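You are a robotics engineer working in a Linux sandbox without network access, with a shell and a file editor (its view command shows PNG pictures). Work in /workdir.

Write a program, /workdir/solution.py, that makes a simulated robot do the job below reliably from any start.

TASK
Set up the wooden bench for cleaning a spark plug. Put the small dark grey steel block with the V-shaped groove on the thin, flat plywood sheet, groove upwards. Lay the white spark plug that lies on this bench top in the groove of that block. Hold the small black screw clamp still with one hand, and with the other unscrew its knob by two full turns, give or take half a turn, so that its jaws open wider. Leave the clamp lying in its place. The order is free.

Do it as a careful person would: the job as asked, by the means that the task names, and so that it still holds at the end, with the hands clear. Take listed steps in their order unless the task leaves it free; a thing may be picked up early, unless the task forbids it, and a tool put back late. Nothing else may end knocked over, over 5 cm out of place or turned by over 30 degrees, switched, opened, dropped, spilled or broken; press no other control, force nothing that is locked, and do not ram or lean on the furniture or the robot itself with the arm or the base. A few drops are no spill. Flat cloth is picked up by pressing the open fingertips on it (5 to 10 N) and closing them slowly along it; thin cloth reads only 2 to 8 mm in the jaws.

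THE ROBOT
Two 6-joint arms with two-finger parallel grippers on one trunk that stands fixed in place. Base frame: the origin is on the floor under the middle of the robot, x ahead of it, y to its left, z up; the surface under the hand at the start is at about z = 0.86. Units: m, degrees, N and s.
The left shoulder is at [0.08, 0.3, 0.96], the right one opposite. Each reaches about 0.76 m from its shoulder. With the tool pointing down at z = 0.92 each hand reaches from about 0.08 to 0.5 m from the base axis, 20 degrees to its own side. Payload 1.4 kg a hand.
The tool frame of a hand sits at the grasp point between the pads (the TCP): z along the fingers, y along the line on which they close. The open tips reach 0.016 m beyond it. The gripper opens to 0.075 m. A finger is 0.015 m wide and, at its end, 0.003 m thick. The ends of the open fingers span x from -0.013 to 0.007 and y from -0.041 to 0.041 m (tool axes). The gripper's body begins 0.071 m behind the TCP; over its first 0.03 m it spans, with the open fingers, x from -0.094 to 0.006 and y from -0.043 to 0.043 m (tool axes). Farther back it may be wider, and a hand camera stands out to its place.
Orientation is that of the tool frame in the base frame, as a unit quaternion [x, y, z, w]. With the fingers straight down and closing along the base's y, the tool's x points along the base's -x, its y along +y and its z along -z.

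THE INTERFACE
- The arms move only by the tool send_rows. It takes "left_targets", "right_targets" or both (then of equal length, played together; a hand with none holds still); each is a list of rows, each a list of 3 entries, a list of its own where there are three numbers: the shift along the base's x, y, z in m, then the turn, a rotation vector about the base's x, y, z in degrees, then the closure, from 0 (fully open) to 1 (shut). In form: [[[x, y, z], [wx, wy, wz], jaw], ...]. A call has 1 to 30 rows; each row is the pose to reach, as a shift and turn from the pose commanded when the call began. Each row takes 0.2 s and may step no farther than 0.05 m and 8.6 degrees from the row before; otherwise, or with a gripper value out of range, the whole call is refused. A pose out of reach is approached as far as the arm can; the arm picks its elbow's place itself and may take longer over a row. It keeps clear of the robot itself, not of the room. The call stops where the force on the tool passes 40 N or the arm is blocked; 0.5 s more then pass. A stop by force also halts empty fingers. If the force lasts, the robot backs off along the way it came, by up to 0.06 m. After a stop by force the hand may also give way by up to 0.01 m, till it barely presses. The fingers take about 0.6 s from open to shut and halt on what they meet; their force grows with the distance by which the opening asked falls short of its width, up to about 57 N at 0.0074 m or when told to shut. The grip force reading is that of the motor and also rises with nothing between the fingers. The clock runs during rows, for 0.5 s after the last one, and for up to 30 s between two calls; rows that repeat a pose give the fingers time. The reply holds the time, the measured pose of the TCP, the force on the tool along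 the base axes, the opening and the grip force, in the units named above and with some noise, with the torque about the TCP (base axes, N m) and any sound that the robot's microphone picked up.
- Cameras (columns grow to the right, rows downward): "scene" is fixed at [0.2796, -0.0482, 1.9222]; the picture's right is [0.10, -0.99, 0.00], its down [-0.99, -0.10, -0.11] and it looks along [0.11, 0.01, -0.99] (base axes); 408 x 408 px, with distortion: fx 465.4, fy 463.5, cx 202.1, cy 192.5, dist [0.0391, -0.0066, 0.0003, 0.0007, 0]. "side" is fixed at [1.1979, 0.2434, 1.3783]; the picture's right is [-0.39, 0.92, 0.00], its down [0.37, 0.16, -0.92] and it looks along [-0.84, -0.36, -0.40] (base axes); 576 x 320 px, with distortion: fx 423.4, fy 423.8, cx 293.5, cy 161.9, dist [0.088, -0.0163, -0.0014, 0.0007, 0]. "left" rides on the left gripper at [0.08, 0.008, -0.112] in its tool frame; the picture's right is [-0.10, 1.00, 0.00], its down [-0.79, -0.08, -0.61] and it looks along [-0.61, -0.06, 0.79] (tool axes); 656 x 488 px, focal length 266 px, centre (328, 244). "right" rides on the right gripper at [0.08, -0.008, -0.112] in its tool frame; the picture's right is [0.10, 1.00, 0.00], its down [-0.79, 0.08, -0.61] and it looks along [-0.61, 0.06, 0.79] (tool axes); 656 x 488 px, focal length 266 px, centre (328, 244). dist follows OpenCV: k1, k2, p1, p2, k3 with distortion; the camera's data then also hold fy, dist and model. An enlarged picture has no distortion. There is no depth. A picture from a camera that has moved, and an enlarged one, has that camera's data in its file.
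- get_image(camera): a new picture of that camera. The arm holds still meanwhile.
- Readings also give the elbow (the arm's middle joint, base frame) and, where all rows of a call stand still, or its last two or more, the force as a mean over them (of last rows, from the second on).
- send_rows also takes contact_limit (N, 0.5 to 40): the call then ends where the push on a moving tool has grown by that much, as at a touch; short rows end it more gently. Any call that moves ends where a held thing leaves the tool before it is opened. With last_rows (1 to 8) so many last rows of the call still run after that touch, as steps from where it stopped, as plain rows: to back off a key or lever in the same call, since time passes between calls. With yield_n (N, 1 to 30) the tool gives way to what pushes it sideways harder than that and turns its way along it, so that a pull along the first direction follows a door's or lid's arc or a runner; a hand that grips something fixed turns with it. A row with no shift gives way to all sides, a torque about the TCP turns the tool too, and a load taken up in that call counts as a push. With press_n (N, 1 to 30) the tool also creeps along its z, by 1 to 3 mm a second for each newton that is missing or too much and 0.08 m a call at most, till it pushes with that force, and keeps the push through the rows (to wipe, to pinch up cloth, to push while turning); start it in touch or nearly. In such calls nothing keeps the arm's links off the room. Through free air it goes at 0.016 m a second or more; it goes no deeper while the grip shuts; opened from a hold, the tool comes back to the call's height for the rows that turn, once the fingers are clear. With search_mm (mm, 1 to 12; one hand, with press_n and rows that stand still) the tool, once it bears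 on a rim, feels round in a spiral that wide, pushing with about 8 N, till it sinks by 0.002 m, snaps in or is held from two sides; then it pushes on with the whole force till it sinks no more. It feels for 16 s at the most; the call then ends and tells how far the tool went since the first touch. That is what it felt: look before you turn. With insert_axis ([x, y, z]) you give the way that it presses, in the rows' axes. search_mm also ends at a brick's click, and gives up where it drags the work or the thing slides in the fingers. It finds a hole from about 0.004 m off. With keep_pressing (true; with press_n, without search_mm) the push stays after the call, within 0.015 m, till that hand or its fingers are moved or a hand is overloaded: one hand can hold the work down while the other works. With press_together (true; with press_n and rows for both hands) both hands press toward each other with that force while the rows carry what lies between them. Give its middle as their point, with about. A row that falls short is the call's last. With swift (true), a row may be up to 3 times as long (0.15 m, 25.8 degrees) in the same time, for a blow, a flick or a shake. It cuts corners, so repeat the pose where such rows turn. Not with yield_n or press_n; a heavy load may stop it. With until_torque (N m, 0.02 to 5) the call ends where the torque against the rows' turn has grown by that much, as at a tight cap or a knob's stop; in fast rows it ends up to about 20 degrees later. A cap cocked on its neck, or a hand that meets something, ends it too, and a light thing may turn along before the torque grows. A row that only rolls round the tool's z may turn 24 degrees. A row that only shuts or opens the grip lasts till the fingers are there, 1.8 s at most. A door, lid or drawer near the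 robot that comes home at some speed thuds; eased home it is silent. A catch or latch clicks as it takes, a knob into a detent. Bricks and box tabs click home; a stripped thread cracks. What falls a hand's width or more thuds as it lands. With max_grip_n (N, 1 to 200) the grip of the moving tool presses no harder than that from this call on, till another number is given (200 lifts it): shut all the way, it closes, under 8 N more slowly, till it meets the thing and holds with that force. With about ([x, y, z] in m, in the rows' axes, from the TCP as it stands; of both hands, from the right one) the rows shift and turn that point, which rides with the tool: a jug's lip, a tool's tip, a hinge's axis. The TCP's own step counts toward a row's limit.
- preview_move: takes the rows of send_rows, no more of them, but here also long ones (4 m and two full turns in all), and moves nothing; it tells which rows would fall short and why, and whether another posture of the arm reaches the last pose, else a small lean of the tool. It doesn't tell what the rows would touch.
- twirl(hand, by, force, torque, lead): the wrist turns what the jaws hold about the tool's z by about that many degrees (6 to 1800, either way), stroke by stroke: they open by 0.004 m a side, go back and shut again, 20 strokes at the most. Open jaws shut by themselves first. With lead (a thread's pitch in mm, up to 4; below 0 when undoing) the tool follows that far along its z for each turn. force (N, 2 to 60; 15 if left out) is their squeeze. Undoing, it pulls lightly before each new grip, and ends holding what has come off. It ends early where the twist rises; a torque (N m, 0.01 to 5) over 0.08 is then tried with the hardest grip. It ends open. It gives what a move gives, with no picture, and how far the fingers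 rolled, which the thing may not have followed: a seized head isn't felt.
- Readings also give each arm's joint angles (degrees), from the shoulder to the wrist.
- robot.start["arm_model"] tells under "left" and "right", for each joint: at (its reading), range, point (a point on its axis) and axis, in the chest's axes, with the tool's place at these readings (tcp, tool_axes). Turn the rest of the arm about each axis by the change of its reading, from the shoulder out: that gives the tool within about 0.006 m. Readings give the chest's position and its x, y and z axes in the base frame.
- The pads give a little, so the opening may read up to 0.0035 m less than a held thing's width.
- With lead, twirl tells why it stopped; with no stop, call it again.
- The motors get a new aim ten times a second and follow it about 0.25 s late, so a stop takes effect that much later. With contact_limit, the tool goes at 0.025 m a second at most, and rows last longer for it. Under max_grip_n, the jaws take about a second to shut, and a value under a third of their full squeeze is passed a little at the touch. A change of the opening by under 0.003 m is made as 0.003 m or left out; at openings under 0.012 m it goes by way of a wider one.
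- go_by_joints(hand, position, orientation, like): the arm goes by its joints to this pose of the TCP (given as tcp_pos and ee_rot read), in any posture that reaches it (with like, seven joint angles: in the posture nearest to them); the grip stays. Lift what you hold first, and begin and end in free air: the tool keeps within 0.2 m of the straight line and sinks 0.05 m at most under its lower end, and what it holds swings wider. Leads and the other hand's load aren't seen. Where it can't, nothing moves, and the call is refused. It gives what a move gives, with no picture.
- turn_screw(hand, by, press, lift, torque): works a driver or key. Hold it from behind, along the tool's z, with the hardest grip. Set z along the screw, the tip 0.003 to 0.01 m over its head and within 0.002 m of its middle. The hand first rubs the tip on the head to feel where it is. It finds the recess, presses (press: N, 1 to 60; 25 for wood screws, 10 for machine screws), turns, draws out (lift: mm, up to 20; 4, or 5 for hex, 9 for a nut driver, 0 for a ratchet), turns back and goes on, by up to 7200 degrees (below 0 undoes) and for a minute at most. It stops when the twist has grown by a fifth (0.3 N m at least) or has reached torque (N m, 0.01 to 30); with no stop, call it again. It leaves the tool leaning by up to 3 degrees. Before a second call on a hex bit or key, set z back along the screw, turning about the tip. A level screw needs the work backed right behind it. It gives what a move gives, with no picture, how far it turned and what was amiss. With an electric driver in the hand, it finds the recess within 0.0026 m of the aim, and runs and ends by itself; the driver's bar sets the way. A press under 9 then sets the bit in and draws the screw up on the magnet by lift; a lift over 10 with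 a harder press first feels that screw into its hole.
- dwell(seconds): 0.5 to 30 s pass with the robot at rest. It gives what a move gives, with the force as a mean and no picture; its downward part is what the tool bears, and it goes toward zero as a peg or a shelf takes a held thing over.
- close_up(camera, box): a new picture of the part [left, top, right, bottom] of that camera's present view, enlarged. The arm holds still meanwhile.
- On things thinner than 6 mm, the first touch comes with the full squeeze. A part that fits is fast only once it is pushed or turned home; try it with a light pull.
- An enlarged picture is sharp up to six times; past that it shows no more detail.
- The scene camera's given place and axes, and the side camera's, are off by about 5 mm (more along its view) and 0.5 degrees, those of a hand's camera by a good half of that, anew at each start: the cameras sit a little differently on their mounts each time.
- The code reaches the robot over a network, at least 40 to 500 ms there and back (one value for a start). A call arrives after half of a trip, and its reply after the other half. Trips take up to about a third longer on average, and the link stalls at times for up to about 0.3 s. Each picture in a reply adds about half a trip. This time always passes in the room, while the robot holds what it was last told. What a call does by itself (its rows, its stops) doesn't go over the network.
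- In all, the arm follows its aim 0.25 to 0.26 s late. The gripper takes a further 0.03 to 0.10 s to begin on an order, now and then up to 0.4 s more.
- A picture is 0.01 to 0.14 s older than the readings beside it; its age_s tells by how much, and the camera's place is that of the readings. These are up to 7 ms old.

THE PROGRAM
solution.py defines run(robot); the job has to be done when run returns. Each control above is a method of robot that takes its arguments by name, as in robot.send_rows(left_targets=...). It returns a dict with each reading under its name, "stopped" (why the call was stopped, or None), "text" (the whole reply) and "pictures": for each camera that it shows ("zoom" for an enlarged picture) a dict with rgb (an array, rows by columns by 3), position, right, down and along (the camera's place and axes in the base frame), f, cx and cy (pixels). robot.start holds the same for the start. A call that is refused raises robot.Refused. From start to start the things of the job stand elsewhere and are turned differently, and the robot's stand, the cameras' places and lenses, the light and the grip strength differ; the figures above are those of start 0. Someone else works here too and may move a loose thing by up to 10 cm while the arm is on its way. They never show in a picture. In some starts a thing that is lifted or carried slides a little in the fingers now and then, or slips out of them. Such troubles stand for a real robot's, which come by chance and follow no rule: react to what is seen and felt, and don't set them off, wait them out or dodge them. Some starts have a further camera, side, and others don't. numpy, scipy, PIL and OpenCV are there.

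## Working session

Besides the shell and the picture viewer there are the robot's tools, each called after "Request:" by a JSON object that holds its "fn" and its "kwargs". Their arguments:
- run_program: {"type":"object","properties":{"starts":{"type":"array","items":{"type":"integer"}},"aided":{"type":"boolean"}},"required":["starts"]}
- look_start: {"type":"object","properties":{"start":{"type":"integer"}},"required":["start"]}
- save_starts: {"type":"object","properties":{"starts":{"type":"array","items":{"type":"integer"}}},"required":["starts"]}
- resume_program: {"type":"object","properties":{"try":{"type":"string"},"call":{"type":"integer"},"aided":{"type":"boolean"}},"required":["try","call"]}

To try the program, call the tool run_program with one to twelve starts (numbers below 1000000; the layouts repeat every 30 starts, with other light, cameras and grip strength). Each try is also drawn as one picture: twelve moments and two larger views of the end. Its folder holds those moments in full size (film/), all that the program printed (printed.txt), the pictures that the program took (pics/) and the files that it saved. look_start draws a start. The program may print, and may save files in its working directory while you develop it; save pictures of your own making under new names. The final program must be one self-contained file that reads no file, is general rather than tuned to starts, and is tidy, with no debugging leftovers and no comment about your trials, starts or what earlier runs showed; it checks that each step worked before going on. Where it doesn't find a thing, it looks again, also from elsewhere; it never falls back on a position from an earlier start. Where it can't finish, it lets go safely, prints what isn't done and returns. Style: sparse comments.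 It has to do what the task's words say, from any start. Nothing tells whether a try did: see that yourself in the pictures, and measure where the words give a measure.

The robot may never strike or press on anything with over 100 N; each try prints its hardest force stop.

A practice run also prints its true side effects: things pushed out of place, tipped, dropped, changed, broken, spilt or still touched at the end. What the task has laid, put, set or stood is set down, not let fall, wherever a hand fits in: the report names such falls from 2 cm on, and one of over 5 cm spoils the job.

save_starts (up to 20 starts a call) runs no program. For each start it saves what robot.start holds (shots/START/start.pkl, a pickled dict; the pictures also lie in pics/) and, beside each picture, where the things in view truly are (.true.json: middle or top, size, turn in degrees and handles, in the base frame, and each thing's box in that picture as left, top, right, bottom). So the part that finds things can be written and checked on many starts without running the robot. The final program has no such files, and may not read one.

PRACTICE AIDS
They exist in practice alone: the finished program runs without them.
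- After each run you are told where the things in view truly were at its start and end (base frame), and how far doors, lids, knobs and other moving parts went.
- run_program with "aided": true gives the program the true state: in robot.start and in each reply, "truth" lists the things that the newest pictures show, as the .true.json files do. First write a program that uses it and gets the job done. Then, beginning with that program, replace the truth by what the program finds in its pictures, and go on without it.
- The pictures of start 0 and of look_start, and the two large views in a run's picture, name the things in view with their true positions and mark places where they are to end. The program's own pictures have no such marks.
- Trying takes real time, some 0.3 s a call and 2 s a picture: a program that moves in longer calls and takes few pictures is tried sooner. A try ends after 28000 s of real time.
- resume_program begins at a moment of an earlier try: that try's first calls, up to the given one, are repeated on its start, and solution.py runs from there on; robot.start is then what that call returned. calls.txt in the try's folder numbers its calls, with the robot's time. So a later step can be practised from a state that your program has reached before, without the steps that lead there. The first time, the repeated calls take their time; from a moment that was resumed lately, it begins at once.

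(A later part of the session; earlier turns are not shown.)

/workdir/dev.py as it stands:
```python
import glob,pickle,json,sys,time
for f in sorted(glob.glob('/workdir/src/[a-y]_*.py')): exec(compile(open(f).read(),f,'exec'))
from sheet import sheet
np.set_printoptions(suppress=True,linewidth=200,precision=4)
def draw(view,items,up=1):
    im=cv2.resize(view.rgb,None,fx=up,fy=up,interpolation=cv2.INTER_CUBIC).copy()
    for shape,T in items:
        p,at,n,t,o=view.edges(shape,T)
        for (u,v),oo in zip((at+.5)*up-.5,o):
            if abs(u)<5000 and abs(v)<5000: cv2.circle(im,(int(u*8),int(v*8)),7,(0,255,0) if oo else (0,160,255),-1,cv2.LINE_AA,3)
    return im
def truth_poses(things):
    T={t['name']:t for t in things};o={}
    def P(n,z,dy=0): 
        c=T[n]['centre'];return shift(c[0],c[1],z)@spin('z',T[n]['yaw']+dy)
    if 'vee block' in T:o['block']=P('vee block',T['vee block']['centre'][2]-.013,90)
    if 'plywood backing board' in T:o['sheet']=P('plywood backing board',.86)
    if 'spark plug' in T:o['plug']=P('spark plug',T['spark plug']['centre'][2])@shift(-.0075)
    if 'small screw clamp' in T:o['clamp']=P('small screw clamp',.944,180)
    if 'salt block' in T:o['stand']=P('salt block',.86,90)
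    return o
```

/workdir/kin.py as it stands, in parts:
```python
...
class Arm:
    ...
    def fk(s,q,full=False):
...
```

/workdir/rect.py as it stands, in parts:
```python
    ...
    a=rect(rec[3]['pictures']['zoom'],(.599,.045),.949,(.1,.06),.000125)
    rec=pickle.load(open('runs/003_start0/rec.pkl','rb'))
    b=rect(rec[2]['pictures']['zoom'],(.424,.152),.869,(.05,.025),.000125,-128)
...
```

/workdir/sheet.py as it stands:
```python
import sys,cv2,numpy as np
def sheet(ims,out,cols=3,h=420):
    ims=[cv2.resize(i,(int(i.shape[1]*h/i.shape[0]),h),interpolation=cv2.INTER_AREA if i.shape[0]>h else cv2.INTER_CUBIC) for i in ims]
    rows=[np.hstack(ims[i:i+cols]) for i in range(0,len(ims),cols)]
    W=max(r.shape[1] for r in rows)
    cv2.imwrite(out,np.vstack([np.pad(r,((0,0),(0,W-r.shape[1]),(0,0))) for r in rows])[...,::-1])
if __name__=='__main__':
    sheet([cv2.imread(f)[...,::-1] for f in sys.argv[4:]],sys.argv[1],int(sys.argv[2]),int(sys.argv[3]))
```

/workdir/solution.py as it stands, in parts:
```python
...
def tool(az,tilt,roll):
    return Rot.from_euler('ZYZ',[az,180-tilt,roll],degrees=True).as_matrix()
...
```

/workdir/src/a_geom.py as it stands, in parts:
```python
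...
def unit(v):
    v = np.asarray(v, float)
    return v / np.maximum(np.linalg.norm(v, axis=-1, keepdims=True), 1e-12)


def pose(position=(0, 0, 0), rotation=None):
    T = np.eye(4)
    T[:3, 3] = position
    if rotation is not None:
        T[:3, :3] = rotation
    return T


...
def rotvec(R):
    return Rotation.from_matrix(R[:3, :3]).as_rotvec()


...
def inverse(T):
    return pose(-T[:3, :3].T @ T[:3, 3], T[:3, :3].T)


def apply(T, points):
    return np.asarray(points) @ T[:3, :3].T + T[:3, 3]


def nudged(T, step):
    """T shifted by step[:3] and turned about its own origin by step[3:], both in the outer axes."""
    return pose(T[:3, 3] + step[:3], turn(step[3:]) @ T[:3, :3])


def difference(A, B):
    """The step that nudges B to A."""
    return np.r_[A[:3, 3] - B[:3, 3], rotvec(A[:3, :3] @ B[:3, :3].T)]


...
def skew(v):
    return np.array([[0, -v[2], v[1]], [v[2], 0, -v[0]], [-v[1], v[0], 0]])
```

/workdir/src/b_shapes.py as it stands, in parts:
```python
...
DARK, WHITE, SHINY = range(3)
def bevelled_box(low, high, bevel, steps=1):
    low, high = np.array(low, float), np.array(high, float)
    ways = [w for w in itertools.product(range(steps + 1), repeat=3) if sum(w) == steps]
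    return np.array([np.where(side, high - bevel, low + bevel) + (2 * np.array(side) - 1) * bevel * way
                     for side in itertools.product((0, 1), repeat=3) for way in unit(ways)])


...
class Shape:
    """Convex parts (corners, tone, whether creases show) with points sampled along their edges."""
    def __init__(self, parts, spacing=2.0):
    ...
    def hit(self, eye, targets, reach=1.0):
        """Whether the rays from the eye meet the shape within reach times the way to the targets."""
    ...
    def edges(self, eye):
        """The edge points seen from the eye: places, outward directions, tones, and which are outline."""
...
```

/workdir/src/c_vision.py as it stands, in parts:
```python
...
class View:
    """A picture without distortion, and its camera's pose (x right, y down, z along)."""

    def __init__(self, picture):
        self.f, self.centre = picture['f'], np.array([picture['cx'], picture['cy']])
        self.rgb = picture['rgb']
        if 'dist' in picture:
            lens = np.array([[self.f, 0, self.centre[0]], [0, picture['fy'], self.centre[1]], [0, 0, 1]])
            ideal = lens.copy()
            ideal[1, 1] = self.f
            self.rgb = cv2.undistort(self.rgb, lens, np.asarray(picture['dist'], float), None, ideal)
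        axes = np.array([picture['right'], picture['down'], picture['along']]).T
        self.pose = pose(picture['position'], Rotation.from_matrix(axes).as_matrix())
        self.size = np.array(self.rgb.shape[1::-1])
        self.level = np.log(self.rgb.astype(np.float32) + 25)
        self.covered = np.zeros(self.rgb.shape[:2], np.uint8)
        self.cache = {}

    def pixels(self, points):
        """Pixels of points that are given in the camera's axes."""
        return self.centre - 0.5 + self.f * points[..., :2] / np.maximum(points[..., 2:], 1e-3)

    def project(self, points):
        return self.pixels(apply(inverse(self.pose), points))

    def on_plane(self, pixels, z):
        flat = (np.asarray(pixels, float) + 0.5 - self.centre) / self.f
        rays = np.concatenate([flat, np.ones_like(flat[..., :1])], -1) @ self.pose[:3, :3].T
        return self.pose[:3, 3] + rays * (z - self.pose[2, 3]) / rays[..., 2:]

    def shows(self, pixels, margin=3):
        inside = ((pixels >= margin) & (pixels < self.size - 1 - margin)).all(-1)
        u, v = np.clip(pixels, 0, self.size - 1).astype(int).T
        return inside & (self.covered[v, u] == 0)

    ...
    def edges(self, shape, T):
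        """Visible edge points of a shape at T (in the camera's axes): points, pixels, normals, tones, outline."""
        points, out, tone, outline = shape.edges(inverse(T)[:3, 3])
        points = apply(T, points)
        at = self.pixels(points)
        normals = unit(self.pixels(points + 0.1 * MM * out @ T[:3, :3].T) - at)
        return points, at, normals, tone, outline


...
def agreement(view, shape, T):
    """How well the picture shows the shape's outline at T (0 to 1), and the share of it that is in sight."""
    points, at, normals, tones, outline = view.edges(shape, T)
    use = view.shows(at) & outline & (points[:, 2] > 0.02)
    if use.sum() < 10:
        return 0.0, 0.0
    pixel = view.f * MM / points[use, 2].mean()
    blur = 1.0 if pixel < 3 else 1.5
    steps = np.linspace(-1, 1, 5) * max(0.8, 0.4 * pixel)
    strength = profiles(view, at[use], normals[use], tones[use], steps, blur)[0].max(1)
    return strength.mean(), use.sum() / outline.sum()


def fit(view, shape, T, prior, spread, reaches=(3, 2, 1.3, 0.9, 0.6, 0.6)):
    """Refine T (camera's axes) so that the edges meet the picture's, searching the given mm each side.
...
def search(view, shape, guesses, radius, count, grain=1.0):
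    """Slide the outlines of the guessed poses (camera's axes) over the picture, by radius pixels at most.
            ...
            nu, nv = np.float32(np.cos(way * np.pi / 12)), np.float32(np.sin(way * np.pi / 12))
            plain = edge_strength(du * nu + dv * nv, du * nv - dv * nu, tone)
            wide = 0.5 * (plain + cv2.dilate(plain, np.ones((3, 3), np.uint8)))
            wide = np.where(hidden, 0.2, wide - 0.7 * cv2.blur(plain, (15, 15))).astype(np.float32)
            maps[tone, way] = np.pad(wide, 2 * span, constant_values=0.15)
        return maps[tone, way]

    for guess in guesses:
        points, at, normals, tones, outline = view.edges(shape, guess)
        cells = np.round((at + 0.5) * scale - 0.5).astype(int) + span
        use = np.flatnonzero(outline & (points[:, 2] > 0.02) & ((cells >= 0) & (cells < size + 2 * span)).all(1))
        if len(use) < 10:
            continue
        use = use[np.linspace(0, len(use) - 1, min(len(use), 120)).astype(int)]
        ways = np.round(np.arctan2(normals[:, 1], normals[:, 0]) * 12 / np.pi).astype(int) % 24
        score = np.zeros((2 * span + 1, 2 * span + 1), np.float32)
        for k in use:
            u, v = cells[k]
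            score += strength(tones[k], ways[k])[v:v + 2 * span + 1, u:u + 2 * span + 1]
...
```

```bash
cd /workdir; python3 - <<'E'
s=open('src/c_vision.py').read()
s=s.replace("""        self.pose = pose(picture['position'], Rotation.from_matrix(axes).as_matrix())
        self.size = np.array(self.rgb.shape[1::-1])
        self.level = np.log(self.rgb.astype(np.float32) + 25)
        self.covered = np.zeros(self.rgb.shape[:2], np.uint8)
        self.cache = {}
""","""        self.pose = pose(picture['position'], Rotation.from_matrix(axes).as_matrix())
        self.size = np.array(self.rgb.shape[1::-1])
        self.level = np.log(self.rgb.astype(np.float32) + 25)
        self.covered = np.zeros(self.rgb.shape[:2], np.uint8)
        self.camera, self.screens, self.cache = camera, [], {}
""").replace("def __init__(self, picture):","def __init__(self, picture, camera=None):")
s=s.replace("""    def project(self, points):
        return self.pixels(apply(inverse(self.pose), points))

    def on_plane(self, pixels, z):
        flat = (np.asarray(pixels, float) + 0.5 - self.centre) / self.f
        rays = np.concatenate([flat, np.ones_like(flat[..., :1])], -1) @ self.pose[:3, :3].T
        return self.pose[:3, 3] + rays * (z - self.pose[2, 3]) / rays[..., 2:]
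""","""    def levelled(self, camera, middle, radius, grain):
        \"\"\"What the camera at that pose shows round a point, redrawn as if it looked straight down.\"\"\"
        eye, count = camera[:3, 3], int(radius / grain)
        steps = (np.arange(2 * count) + 0.5 - count) * grain
        across, down = np.meshgrid(steps, steps)
        points = apply(inverse(camera), middle + np.stack([across, -down, 0 * down], -1))
        at = self.pixels(points).astype(np.float32)
        rgb = cv2.remap(self.rgb, at[..., 0], at[..., 1], cv2.INTER_LINEAR, borderMode=cv2.BORDER_REPLICATE)
        view = View(dict(rgb=rgb, f=(eye[2] - middle[2]) / grain, position=eye,
                         cx=count + (eye[0] - middle[0]) / grain, cy=count - (eye[1] - middle[1]) / grain,
                         right=(1, 0, 0), down=(0, -1, 0), along=(0, 0, -1)))
        view.covered[~(self.shows(at.reshape(-1, 2)).reshape(across.shape) & (points[..., 2] > 0.02))] = 1
        return view

    def cover(self, corners):
        \"\"\"Mark what a convex body (camera's axes) hides.\"\"\"
        corners = corners[corners[:, 2] > 0.015]
        if len(corners) >= 3:
            at = np.clip(self.pixels(corners), -20000, 20000).round().astype(np.int32)
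            cv2.fillConvexPoly(self.covered, cv2.convexHull(at), 1)
""")
s=s.replace("""        points = apply(T, points)
        at = self.pixels(points)
        normals = unit(self.pixels(points + 0.1 * MM * out @ T[:3, :3].T) - at)
        return points, at, normals, tone, outline
""","""        points, out = apply(T, points), out @ T[:3, :3].T
        free = points[:, 2] > 0.02
        for other, place in self.screens:
            back = inverse(place)
            free &= ~other.hit(back[:3, 3], apply(back, points), 1 - 2 * MM / max(T[2, 3], 0.05))
        at = self.pixels(points)
        return points, at, unit(self.pixels(points + 0.1 * MM * out) - at), tone, outline, free
""").replace('''"""Visible edge points of a shape at T (in the camera's axes): points, pixels, normals, tones, outline."""''',
'''"""A shape's edge points at T (camera's axes): points, pixels, normals, tones, outline, unscreened."""''')
s=s.replace("""    points, at, normals, tones, outline = view.edges(shape, T)
    use = view.shows(at) & outline & (points[:, 2] > 0.02)""","""    points, at, normals, tones, outline, free = view.edges(shape, T)
    use = view.shows(at) & outline & free""")
s=s.replace("""        points, at, normals, tones, outline = view.edges(shape, T)
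        use = view.shows(at) & (points[:, 2] > 0.02)""","""        points, at, normals, tones, outline, free = view.edges(shape, T)
        use = view.shows(at) & free""")
s=s.replace("points, at, normals, tones, outline = view.edges(shape, guess)","_, at, normals, tones, outline, free = view.edges(shape, guess)").replace("outline & (points[:, 2] > 0.02) & ((cells","outline & free & ((cells")
open('src/c_vision.py','w').write(s)
s=open('src/b_shapes.py').read()
s=s.rstrip()+'''

# A finger's cross-sections in the tool's axes: z, least x, greatest x, thickness.
FINGER = np.array([(16, -5.5, 6.5, 2.4), (5, -12, 6.5, 4.2), (-7, -19.5, 6.5, 6), (-20, -28, 6.5, 8.5),
                   (-38, -43, 6.5, 14), (-55, -70, 6.5, 22), (-56, -90, 6.5, 22), (-71, -90, 6.5, 22)])


def finger_parts(width, count=len(FINGER) - 1, grown=0.0):
    return [np.array([[x, side * (width / MM / 2 + y), z + grown * (z > 15)] for z, least, most, thick in FINGER[k:k + 2]
                      for x in (least - grown, most + grown) for y in (-grown, thick + grown)])
            for side in (-1, 1) for k in range(count)]


FINGER_TIPS = Shape([(part, DARK, False) for part in finger_parts(0.075, 3)], 1.0)
HAND_BODY = [bevelled_box((-96, -48, -102), (9, 48, -69), 1), bevelled_box((-98, -32, -215), (-12, 32, -100), 8)]


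'''
open('src/b_shapes.py','w').write(s)
s=open('dev.py').read()
s=s.replace("p,at,n,t,o=view.edges(shape,T)","p,at,n,t,o,fr=view.edges(shape,T);k=fr&view.shows(at);at=at[k];o=o[k]")
open('dev.py','w').write(s)
E
cat > t3.py <<'E'
exec(open('dev.py').read())
ims=[]
for h in ('left','right'):
    M=[];D=[]
    for s in range(40):
        st=pickle.load(open(f'shots/{s}/start.pkl','rb'));v=View(st['pictures'][h])
        M.append(inverse(pose(st[h+'_tcp_pos'],Rotation.from_quat(st[h+'_ee_rot']).as_matrix()))@v.pose)
    m=pose(np.mean([a[:3,3] for a in M],0),Rotation.from_matrix([a[:3,:3] for a in M]).mean().as_matrix())
    print(h,m[:3,3],np.degrees(rotvec(m)),Rotation.from_matrix(m[:3,:3]).as_euler('ZYX',degrees=True),np.std([difference(a,m) for a in M],0))
    for s in range(40):
        st=pickle.load(open(f'shots/{s}/start.pkl','rb'));v=View(st['pictures'][h]);T0=inverse(m)
        sc,g,d=search(v,FINGER_TIPS,[T0],20,1,.5)[0]
        g=nudged(g,np.r_[d*g[2,3]/v.f,0,0,0,0])
        T,C=fit(v,FINGER_TIPS,g,T0,np.diag([.004]*3+[.004]*3)**2)
        D.append(np.r_[(m@T)[:3,3]*1000,agreement(v,FINGER_TIPS,T)[0],np.sqrt(np.diag(C))[:3]*1000])
        if s in(0,1): ims.append(draw(v,[(FINGER_TIPS,T)],3)[500:1000,600:1400])
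    D=np.array(D);print(D.mean(0),D.std(0),D[:,3].min())
sheet(ims,'v/a.png',2,400)
E
python3 t3.py
```

```text
left [ 0.0799  0.008  -0.1111] [-28.4588 -31.3804  91.7745] [ 95.6055   0.0052 -37.7588] [0.0011 0.0011 0.0002 0.0014 0.001  0.0013]
[-0.6461 -0.3124  2.5038  0.505   0.1182  0.2621  0.3683] [2.5009 1.5885 2.3491 0.0541 0.0035 0.0216 0.0126] 0.36890799458078904
right [ 0.08   -0.0078 -0.1113] [-30.5857 -27.7113  81.0974] [ 84.4009   0.0159 -37.7485] [0.0007 0.0007 0.0002 0.0012 0.0011 0.0012]
[-1.1692  0.2767  1.365   0.518   0.1167  0.2714  0.3598] [3.333  1.5949 3.271  0.0521 0.0032 0.0375 0.0137] 0.38484567898495675
```

View /workdir/v/a.png

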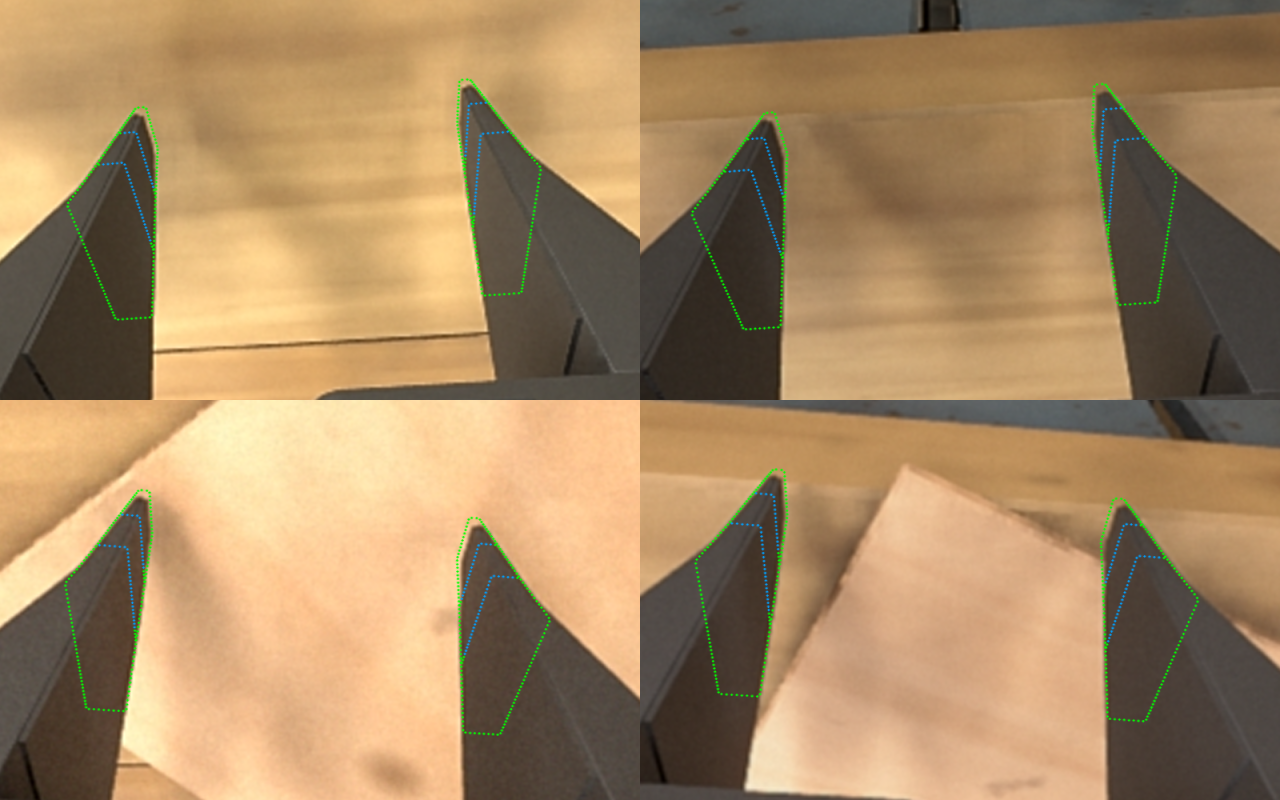

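```bash
cd /workdir; python3 - <<'E'
exec(open('dev.py').read())
import re
txt=open('runs/003_start0/printed.txt').read()
P=[eval(x) for x in re.findall(r'left_tcp_pos: (.*)',txt)];Q=[eval(x) for x in re.findall(r'left_ee_rot: (.*)',txt)]
rec=pickle.load(open('runs/003_start0/rec.pkl','rb'))
for p,q,r in zip(P[-5:],Q[-5:],rec[-5:]):
    m=inverse(pose(p,Rotation.from_quat(q).as_matrix()))@View(r['pictures']['left']).pose
    print(m[:3,3],Rotation.from_matrix(m[:3,:3]).as_euler('ZYX',degrees=True))
import kin
st=pickle.load(open('shots/0/start.pkl','rb'));A=kin.Arm(st,'left')
J=[eval(x) for x in re.findall(r'left_joint angles: (.*)',txt)]
for p,q,j in zip(P[-5:],Q[-5:],J[-5:]):
    print(difference(pose(*A.fk(np.radians(j)[A.idx])),pose(p,Rotation.from_quat(q).as_matrix())))
s=open('src/b_shapes.py').read()
s=s.replace("(16, -5.5, 6.5, 2.4), (5, -12, 6.5, 4.2)","(16, -4, 4, 2), (14, -6.8, 5.8, 2.7), (5, -12.5, 6, 4.4)").replace("(-7, -19.5, 6.5, 6), (-20, -28, 6.5, 8.5)","(-7, -20.5, 6, 6.3), (-20, -29.5, 6, 9)").replace("finger_parts(0.075, 3)","finger_parts(0.075, 4)")
open('src/b_shapes.py','w').write(s)
E
python3 t3.py
```

```text
[ 0.0815  0.0076 -0.1126] [ 95.684   -0.2482 -37.7264]
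[ 0.0816  0.0067 -0.1123] [ 95.6386  -0.0515 -37.7441]
[ 0.0801  0.0059 -0.1114] [ 95.5621  -0.0237 -37.7785]
[ 0.0811  0.0064 -0.111 ] [ 95.5102   0.0254 -37.6979]
[ 0.0815  0.0068 -0.111 ] [ 95.6326   0.0634 -37.6769]
[ 0.0003  0.      0.0006 -0.0018 -0.0011  0.0014]
[ 0.0001  0.0001  0.0003 -0.0003 -0.0012  0.0009]
[ 0.0002  0.0002  0.0004  0.0001 -0.0001  0.0023]
[ 0.0003  0.0001  0.0001  0.0015 -0.0002 -0.    ]
[ 0.0006  0.0004  0.0003  0.0015 -0.0022  0.0015]
left [ 0.0799  0.008  -0.1111] [-28.4588 -31.3804  91.7745] [ 95.6055   0.0052 -37.7588] [0.0011 0.0011 0.0002 0.0014 0.001  0.0013]
[-0.1725 -0.352   1.1559  0.5368  0.1042  0.1889  0.2995] [2.5229 1.5901 2.381  0.0626 0.0055 0.0332 0.0129] 0.34981516448113564
right [ 0.08   -0.0078 -0.1113] [-30.5857 -27.7113  81.0974] [ 84.4009   0.0159 -37.7485] [0.0007 0.0007 0.0002 0.0012 0.0011 0.0012]
[-0.5729  0.3269  0.2994  0.5496  0.1039  0.1988  0.2961] [3.3237 1.5848 3.1383 0.0654 0.0052 0.0517 0.0113] 0.3865583805426811
```

```bash
cd /workdir; cat > exp_main.py <<'E'
def run(robot):
    import pickle
    np.set_printoptions(suppress=True,linewidth=200,precision=2)
    out=open('log.txt','w')
    def P(*a): print(*a,file=out,flush=True)
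    def rd(r,h='left'): return pose(r[h+'_tcp_pos'],Rotation.from_quat(r[h+'_ee_rot']).as_matrix())
    M=pose((.08,.008,-.112),Rotation.from_euler('ZYX',[95.6,0,-37.75],degrees=True).as_matrix())
    S=np.r_[[1000]*3,[57.3]*3]
    aim=rd(robot.start)
    P('start cam',difference(View(robot.start['pictures']['left']).pose@inverse(M),aim)*S)
    def mv(d,n,hold=0,jaw=0,pic=False):
        nonlocal aim
        d=np.array(d,float)/S
        rows=[[list(d[:3]*k/n),list(np.degrees(d[3:])*k/n),jaw] for k in list(range(1,n+1))+[n]*hold]
        r=robot.send_rows(left_targets=rows);aim=nudged(aim,d)
        P('mv',d*S,n,hold,'err',difference(rd(r),aim)*S,r['left_wrist_force'],r['left_width'],r['t'])
        if pic:
            c=View(robot.get_image(camera='left')['pictures']['left']).pose@inverse(M)
            P('   cam',difference(c,aim)*S)
            r=robot.dwell(seconds=.5);P('   dwell',difference(rd(r),aim)*S)
        return r
    mv([0,0,60,0,0,0],3,pic=True)
    mv([50,-50,0,0,-25,0],6,pic=True)
    mv([0,-30,0,0,-35,0],6,2,pic=True)
    for k in range(3):
        for a in (1,1,1,1,1,-1,-1,-1,-1,-1):
            d=np.zeros(6);d[k]=a;mv(d,1)
    for k in range(3):
        for a in (10,-10):
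            d=np.zeros(6);d[k]=a;mv(d,2)
    for a in (30,-60,60,-60,30): mv([0,0,0,a,0,0],10)
    for j in (.5,.6,.65,.7,.75,.8,.9,1,.7): mv([0,0,0,0,0,0],1,jaw=j)
E
cat src/[a-c]_*.py exp_main.py > solution.py
```

```text
(no output)
```

Request:
{"fn": "run_program", "kwargs": {"starts": [9]}}

```text
start 9: the program ran to its end; ended at 66 s after 59 calls; force stops 0; side effects: none; picture: runs/006_start9/film.png
truly, at the start (base frame, m): vee block middle [0.445, 0.017, 0.873], turned 76.0 degrees; plywood backing board middle [0.492, -0.195, 0.863], turned -100.0 degrees; spark plug middle [0.439, 0.168, 0.869], turned 176.0 degrees; small screw clamp middle [0.599, 0.045, 0.944], turned 180.0 degrees; small screw clamp knob middle [0.528, 0.072, 0.944], turned to 0.0 degrees (shut -2880.0, open 3360.0); drivers drawer middle [0.585, -0.46, 0.728], slid to 0.0 (shut 0.0, open 0.35); small screw clamp screw middle [0.585, 0.072, 0.944], slid to -0.0 (shut -0.024, open 0.028); salt block middle [0.6, 0.059, 0.897], turned -90.0 degrees; left batten screw middle [0.715, 0.24, 0.904], slid to 0.0 (shut 0.0, open 0.02); steel parts dish middle [0.715, 0.42, 0.876], turned -90.0 degrees; middle batten screw middle [0.715, 0.17, 0.904], slid to 0.0 (shut 0.0, open 0.02); bits drawer middle [0.585, 0.05, 0.728], slid to 0.0 (shut 0.0, open 0.35); pack H release button middle [0.732, -0.187, 0.881], slid to -0.0 (shut 0.0, open 0.003); trimmer spares drawer middle [0.585, 0.56, 0.728], slid to 0.0 (shut 0.0, open 0.35); spliced cable piece middle [0.75, -0.38, 0.864], turned -87.0 degrees; right batten screw middle [0.715, 0.1, 0.884], slid to 0.02 (shut 0.0, open 0.02)
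truly, at the end (base frame, m): vee block middle [0.445, 0.017, 0.873], turned 76.0 degrees; plywood backing board middle [0.492, -0.195, 0.863], turned -100.0 degrees; spark plug middle [0.439, 0.168, 0.869], turned 176.0 degrees; small screw clamp middle [0.599, 0.045, 0.944], turned 180.0 degrees; small screw clamp knob middle [0.528, 0.072, 0.944], turned to 0.0 degrees (shut -2880.0, open 3360.0); small screw clamp screw middle [0.585, 0.072, 0.944], slid to -0.0 (shut -0.024, open 0.028); salt block middle [0.6, 0.059, 0.897], turned -90.0 degrees; left batten screw middle [0.715, 0.24, 0.904], slid to 0.0 (shut 0.0, open 0.02); middle batten screw middle [0.715, 0.17, 0.904], slid to 0.0 (shut 0.0, open 0.02); drivers drawer middle [0.585, -0.46, 0.728], slid to 0.0 (shut 0.0, open 0.35); right batten screw middle [0.715, 0.1, 0.884], slid to 0.02 (shut 0.0, open 0.02); bits drawer middle [0.585, 0.05, 0.728], slid to 0.0 (shut 0.0, open 0.35); steel parts dish middle [0.715, 0.42, 0.876], turned -90.0 degrees; driver drill chuck middle [0.715, 0.015, 1.036], turned to 0.0 degrees (shut 0.0, open 360.0); pack H release button middle [0.732, -0.187, 0.881], slid to -0.0 (shut 0.0, open 0.003); spliced cable piece middle [0.75, -0.38, 0.864], turned -87.0 degrees
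truly, parts that move: small screw clamp knob turns from -2880 (shut) to 3360 (open) degrees: 0 at the start, 0 to 0 on the way, 0 at the end; drivers drawer slides from 0 (shut) to 350 (open) mm: 0 at the start, 0 to 0 on the way, 0 at the end; small screw clamp screw slides from -24 (shut) to 28 (open) mm: -0 at the start, -0 to -0 on the way, -0 at the end; left batten screw slides from 0 (shut) to 20 (open) mm: 0 at the start, 0 to 0 on the way, 0 at the end; middle batten screw slides from 0 (shut) to 20 (open) mm: 0 at the start, 0 to 0 on the way, 0 at the end; bits drawer slides from 0 (shut) to 350 (open) mm: 0 at the start, 0 to 0 on the way, 0 at the end; pack H release button slides from 0 (shut) to 3 (open) mm: -0 at the start, -0 to -0 on the way, -0 at the end; trimmer spares drawer slides from 0 (shut) to 350 (open) mm: 0 at the start, 0 to 0 on the way, 0 at the end
```

```bash
cd /workdir; d=$(ls -d runs/* | tail -1); cat $d/log.txt | sed 's/  */ /g; s/\. / /g'
```

```text
start cam [ 0.25 -1.31 -0.77 -0.01 -0.05 0.08]
mv [ 0 0 60 0 0 0.] 3 0 err [-0.7 0.4 -5.5 0 0.8 0 ] [-2.0, -0.1, -3.0] 0.0751 1.2
 cam [-0.64 -1.25 -6.24 -0.01 0.81 0.05]
 dwell [-0.5 0.3 -5.4 0 0.8 0 ]
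mv [ 50 -50 0 0 -25 0.] 6 0 err [ 0.2 0.5 -1.9 -0.06 0.53 -0.24] [6.9, -0.1, 2.0] 0.0751 4.7
 cam [ 0.53 -0.9 -2.91 0 0.53 -0.1 ]
 dwell [-0.3 0.1 -2.8 0.05 0.53 -0.22]
mv [ 0 -30 0 0 -35 0.] 6 2 err [ 1.3 1 -0.7 -0.06 0.57 -0.12] [4.6, -0.5, -0.1] 0.0751 8.5
 cam [ 1.5 -0.19 -1.56 -0.02 0.55 0 ]
 dwell [ 1.3 1 -0.8 -0.06 0.57 -0.12]
mv [1 0 0 0 0 0.] 1 0 err [ 0.3 0.9 -0.8 -0.06 0.57 -0.12] [1.8, 0.2, 0.6] 0.0751 10.8
mv [1 0 0 0 0 0.] 1 0 err [-0.8 0.7 -0.8 -0.06 0.57 -0.12] [1.6, 0.5, -0.1] 0.0751 11.7
mv [1 0 0 0 0 0.] 1 0 err [-1.7 0.6 -0.7 -0.06 0.57 -0.12] [-0.6, 1.1, -0.7] 0.0751 12.5
mv [1 0 0 0 0 0.] 1 0 err [-1.9 0.8 0.2 -0.06 0.22 -0.12] [-1.3, -0.2, 1.6] 0.0751 13.4
mv [1 0 0 0 0 0.] 1 0 err [-2.5 0.3 -1 -0.06 0.32 -0.12] [-3.4, 1.4, 0.5] 0.0751 14.3
mv [-1 0 0 0 0 0.] 1 0 err [-1.5 0.2 -1 -0.06 0.32 -0.12] [-2.2, 0.6, 0.0] 0.0751 15.1
mv [-1 0 0 0 0 0.] 1 0 err [-0.5 0.1 -1 -0.06 0.32 -0.12] [0.3, 0.3, -0.3] 0.0751 16.0
mv [-1 0 0 0 0 0.] 1 0 err [ 0.4 0.1 -1 -0.06 0.32 -0.12] [0.9, 0.3, -0.4] 0.0751 16.9
mv [-1 0 0 0 0 0.] 1 0 err [ 1.3 -0 -0.9 0.04 0.22 -0.06] [4.7, -1.1, -0.6] 0.0751 17.8
mv [-1 0 0 0 0 0.] 1 0 err [ 1.9 -0.4 -0.9 0.04 0.22 -0.06] [2.3, -0.2, -0.2] 0.0751 18.6
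mv [0 1 0 0 0 0.] 1 0 err [ 1.7 -0.9 -1 0.04 0.22 -0.06] [2.9, -1.0, -0.4] 0.0751 19.5
mv [0 1 0 0 0 0.] 1 0 err [ 1.4 -0.7 -1.2 0.04 0.32 -0.06] [4.9, -1.0, 0.2] 0.0751 20.4
mv [0 1 0 0 0 0.] 1 0 err [ 0.7 -1.5 -1.8 0.08 0.32 0.09] [4.2, -2.6, 0.1] 0.0751 21.2
mv [0 1 0 0 0 0.] 1 0 err [ 0.3 -1.4 -1.5 0.08 0.32 0.09] [2.7, -1.6, -0.1] 0.0751 22.1
mv [0 1 0 0 0 0.] 1 0 err [ 0.7 -1.1 -1.7 0.08 0.32 0.09] [2.6, -3.4, -0.4] 0.0751 23.0
mv [ 0 -1 0 0 0 0.] 1 0 err [ 0.7 -0 -1.7 0.18 0.32 0.15] [0.9, -1.1, 0.1] 0.0751 23.8
mv [ 0 -1 0 0 0 0.] 1 0 err [ 0.4 0.4 -1.6 0.24 0.32 0.05] [2.2, -0.9, -0.5] 0.0751 24.7
mv [ 0 -1 0 0 0 0.] 1 0 err [ 0.4 1.1 -1.3 0.14 0.32 -0.01] [-0.6, 0.7, 0.4] 0.0751 25.6
mv [ 0 -1 0 0 0 0.] 1 0 err [ 0.3 1.1 -1.4 0.2 0.22 -0.11] [0.9, 0.6, -1.5] 0.0751 26.4
mv [ 0 -1 0 0 0 0.] 1 0 err [-0.1 0.9 -1.1 0.16 0.22 -0.26] [0.5, 1.7, -1.2] 0.0751 27.3
mv [0 0 1 0 0 0.] 1 0 err [-0.1 0.9 -2.1 0.16 0.22 -0.26] [0.3, 0.5, -0.7] 0.0751 28.2
mv [0 0 1 0 0 0.] 1 0 err [-0.6 0.9 -2.9 0.25 0.32 -0.2 ] [1.3, 0.5, -1.1] 0.0751 29.1
mv [0 0 1 0 0 0.] 1 0 err [-0.9 1 -4.2 0.26 0.42 -0.2 ] [0.2, 1.2, -2.6] 0.0751 29.9
mv [0 0 1 0 0 0.] 1 0 err [-0.7 0.4 -4.5 0.31 0.42 -0.3 ] [-0.4, 1.2, -2.5] 0.0751 30.8
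mv [0 0 1 0 0 0.] 1 0 err [-1.2 0.8 -5.6 0.31 0.58 -0.3 ] [0.5, 0.8, -3.2] 0.0751 31.7
mv [ 0 0 -1 0 0 0.] 1 0 err [-1.2 0.8 -4.5 0.31 0.58 -0.3 ] [-0.7, 0.8, -2.6] 0.0751 32.5
mv [ 0 0 -1 0 0 0.] 1 0 err [-1.1 1 -3.5 0.31 0.58 -0.3 ] [0.5, -0.2, -1.6] 0.0751 33.4
mv [ 0 0 -1 0 0 0.] 1 0 err [-1.1 0.7 -2.5 0.31 0.58 -0.3 ] [1.8, -0.2, -1.3] 0.0751 34.3
mv [ 0 0 -1 0 0 0.] 1 0 err [-1 0.6 -1.4 0.31 0.58 -0.3 ] [0.9, 0.3, 0.3] 0.0751 35.2
mv [ 0 0 -1 0 0 0.] 1 0 err [-0.4 0.3 0.1 0.31 0.32 -0.3 ] [0.6, -0.6, 0.0] 0.0751 36.0
mv [10 0 0 0 0 0.] 2 0 err [-4.5 0.5 -3.5 0.35 0.73 -0.14] [-5.7, 0.7, -1.4] 0.0751 37.1
mv [-10 0 0 0 0 0.] 2 0 err [ 1.8 -0.6 -0.2 0.26 0.16 -0.21] [3.3, -0.7, -0.4] 0.0751 38.2
mv [ 0 10 0 0 0 0.] 2 0 err [ 0.4 -1.2 -1.1 0.18 0.32 0.15] [4.5, -2.9, 0.2] 0.0751 39.2
mv [ 0 -10 0 0 0 0.] 2 0 err [-1 1.4 -1.1 0.16 0.16 -0.26] [1.3, -0.2, 1.3] 0.0751 40.3
mv [ 0 0 10 0 0 0.] 2 0 err [-1.7 1.4 -6.2 0.25 0.58 -0.2 ] [-2.0, 1.8, -4.1] 0.0751 41.4
mv [ 0 0 -10 0 0 0.] 2 0 err [ 0.7 -0 5.1 -0.1 -0.45 -0.28] [-1.2, 0.4, 1.6] 0.0751 42.5
mv [ 0 0 0 30 0 0.] 10 0 err [-2 1.4 -1.7 -0.34 0.21 -0.14] [-1.3, 1.7, 0.3] 0.0751 45.1
mv [ 0 0 0 -60 0 0.] 10 0 err [ 0.5 -0.2 1.6 0.52 -0.08 -0.01] [2.3, -0.9, 2.5] 0.0751 47.8
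mv [ 0 0 0 60 0 0.] 10 0 err [-3 2 -1.7 -0.18 0.32 -0.15] [-2.6, 2.3, 0.2] 0.0751 50.5
mv [ 0 0 0 -60 0 0.] 10 0 err [ 0.6 -0.5 2.1 0.43 -0.31 -0.28] [-0.8, -1.3, 4.0] 0.0751 53.1
mv [ 0 0 0 30 0 0.] 10 0 err [-0.9 0.6 0 -0.74 -0.19 0.15] [-3.3, 2.2, -0.8] 0.0751 55.8
mv [0 0 0 0 0 0.] 1 0 err [-0.6 1.2 0 -0.27 -0.19 0.02] [-2.1, 1.1, 0.8] 0.0381 56.9
mv [0 0 0 0 0 0.] 1 0 err [-1.4 1.1 -0.5 -0.21 0.06 -0.08] [-3.4, 1.7, -0.6] 0.03 58.0
mv [0 0 0 0 0 0.] 1 0 err [-1.4 0.9 -0.4 -0.21 0.06 -0.08] [-2.0, 1.1, -1.3] 0.0259 59.3
mv [0 0 0 0 0 0.] 1 0 err [-1.2 1.1 -0.4 -0.21 0.06 -0.08] [-2.9, 0.8, -0.7] 0.023 60.7
mv [0 0 0 0 0 0.] 1 0 err [-1.2 0.9 -0.3 -0.21 0.06 -0.08] [-2.6, 0.6, -0.3] 0.0189 61.8
mv [0 0 0 0 0 0.] 1 0 err [-1.2 0.7 -0.2 -0.21 -0.09 -0.08] [-2.6, 1.5, -0.2] 0.0151 63.1
mv [0 0 0 0 0 0.] 1 0 err [-1.1 1 -0.3 -0.21 0.06 -0.08] [-2.7, 1.8, -0.4] 0.0081 64.2
mv [0 0 0 0 0 0.] 1 0 err [-1.1 0.7 -0.2 -0.21 -0.09 -0.08] [-1.8, 1.4, -1.0] 0.0 65.3
mv [0 0 0 0 0 0.] 1 0 err [-1 0.8 -0.2 -0.21 -0.09 -0.08] [-1.7, 0.8, 0.1] 0.0219 66.4
```

```bash
cd /workdir; cat > src/d_chain.py <<'E'
# ---------------------------------------------------------------- kinematics

class Chain:
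    """An arm's six joints; the methods take and give batches."""

    def __init__(self, start, hand):
        model, chest = start['arm_model'][hand], np.array(start['chest position'])
        self.real = [k for k, axis in enumerate(model['axis']) if np.linalg.norm(axis) > 0.5]
        self.zero = np.radians(model['at'])[self.real]
        self.axes = unit(np.array(model['axis'])[self.real])
        self.points = np.array(model['point'])[self.real] + chest
        self.low, self.high = np.radians(model['range'])[self.real].T
        self.tool = pose(model['tcp'] + chest, Rotation.from_matrix(np.transpose(model['tool_axes'])).as_matrix())
        self.skews = [skew(axis) for axis in self.axes]

    def forward(self, q):
        """Tool poses, joint places and joint axes."""
        q = np.atleast_2d(q) - self.zero
        R, t = np.tile(np.eye(3), (len(q), 1, 1)), np.zeros((len(q), 3))
        points, axes = [], []
        for angle, point, axis, K in zip(q.T, self.points, self.axes, self.skews):
            points.append(R @ point + t)
            axes.append(R @ axis)
            R = R @ (np.eye(3) + np.sin(angle)[:, None, None] * K + (1 - np.cos(angle))[:, None, None] * (K @ K))
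            t = points[-1] - R @ point
        T = np.tile(np.eye(4), (len(q), 1, 1))
        T[:, :3, :3], T[:, :3, 3] = R, t
        return T @ self.tool, np.stack(points, 1), np.stack(axes, 1)

    def pose(self, q):
        return self.forward(q)[0][0]

    def solve(self, targets, seed=None, margin=np.radians(5)):
        """Joint angles for the tool poses, and which of them are reached with the margin to every limit."""
        targets = np.reshape(targets, (-1, 4, 4))
        if seed is None:
            seed = self.guess(targets)
        q = np.broadcast_to(seed, (len(targets), 6)).copy()
        todo = np.arange(len(q))
        for _ in range(30):
            T, points, axes = self.forward(q[todo])
            twist = Rotation.from_matrix(targets[todo, :3, :3] @ T[:, :3, :3].transpose(0, 2, 1)).as_rotvec()
            miss = np.c_[targets[todo, :3, 3] - T[:, :3, 3], 0.2 * twist]
            far = np.linalg.norm(miss, axis=1) > 2e-5
            J = np.concatenate([np.cross(axes, T[:, None, :3, 3] - points), 0.2 * axes], 2)[far]
            todo = todo[far]
            if not len(todo):
                break
            step = np.linalg.solve(J @ J.transpose(0, 2, 1) + 2e-5 * np.eye(6), J @ miss[far, :, None])[..., 0]
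            step *= np.minimum(1, 0.5 / np.abs(step).max(1, keepdims=True))
            q[todo] = np.clip(q[todo] + step, self.low + margin, self.high - margin)
        reached = np.ones(len(q), bool)
        reached[todo] = False
        return q, reached

    def guess(self, targets):
        """Seeds with the elbow up and the shoulder turned towards the wrist."""
        wrist = apply(inverse(self.tool), self.points[5]) * [1, 1, 0] + [0, 0, -0.2]
        away = targets[:, :3, :3] @ wrist + targets[:, :3, 3] - self.points[0]
        q = np.tile(np.radians([0, 30, 80, 40, 90, 0]), (len(targets), 1))
        q[:, 0] = np.arctan2(away[:, 1], away[:, 0]) * self.axes[0, 2]
        T = self.forward(q)[0]
        local = T[:, :3, :3].transpose(0, 2, 1) @ targets[:, :3, :3]
        roll = np.arctan2(local[:, 1, 0] - local[:, 0, 1], local[:, 0, 0] + local[:, 1, 1])
        q[:, 5] = np.clip(roll * np.sign(self.axes[5] @ self.tool[:3, 2]), -1.9, 1.9)
        return q


E
cat > exp_main.py <<'E'
def run(robot):
    np.set_printoptions(suppress=True,linewidth=200,precision=2)
    out=open('log.txt','w')
    def P(*a): print(*a,file=out,flush=True)
    def rd(r,h): return pose(r[h+'_tcp_pos'],Rotation.from_quat(r[h+'_ee_rot']).as_matrix())
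    H=('left','right');C={h:Chain(robot.start,h) for h in H};Q={h:C[h].zero.copy() for h in H}
    def mv(q,n):
        q=np.radians(q);kw={}
        for h in H:
            T0=C[h].pose(Q[h]);rows=[]
            for k in range(1,n+1):
                d=difference(C[h].pose(Q[h]+(q-Q[h])*k/n),T0);rows.append([list(d[:3]),list(np.degrees(d[3:])),0])
            kw[h+'_targets']=rows;Q[h]=q
        r=robot.send_rows(**kw)
        return np.array([np.degrees(q-C[h].solve(rd(r,h),q)[0][0]) for h in H])
    mv([0,22,80,68,90,0],4)
    for q in ([0,15,85,50,90,0],[15,35,70,5,80,40],[0,40,50,20,100,-50]):
        q=np.array(q,float);mv(q,25);L=[]
        for s in (3,-3,3,-3,-1,1,3,1,-1): L.append(mv(q+s,3))
        for k,h in enumerate(H):
            P(h[0],'b',(L[2][k]-L[3][k])/2,'slow',(L[6][k]-L[8][k])/2,'centre',(L[2][k]+L[3][k])/2)
E
cat src/[a-d]_*.py exp_main.py > solution.py
```

```text
(no output)
```

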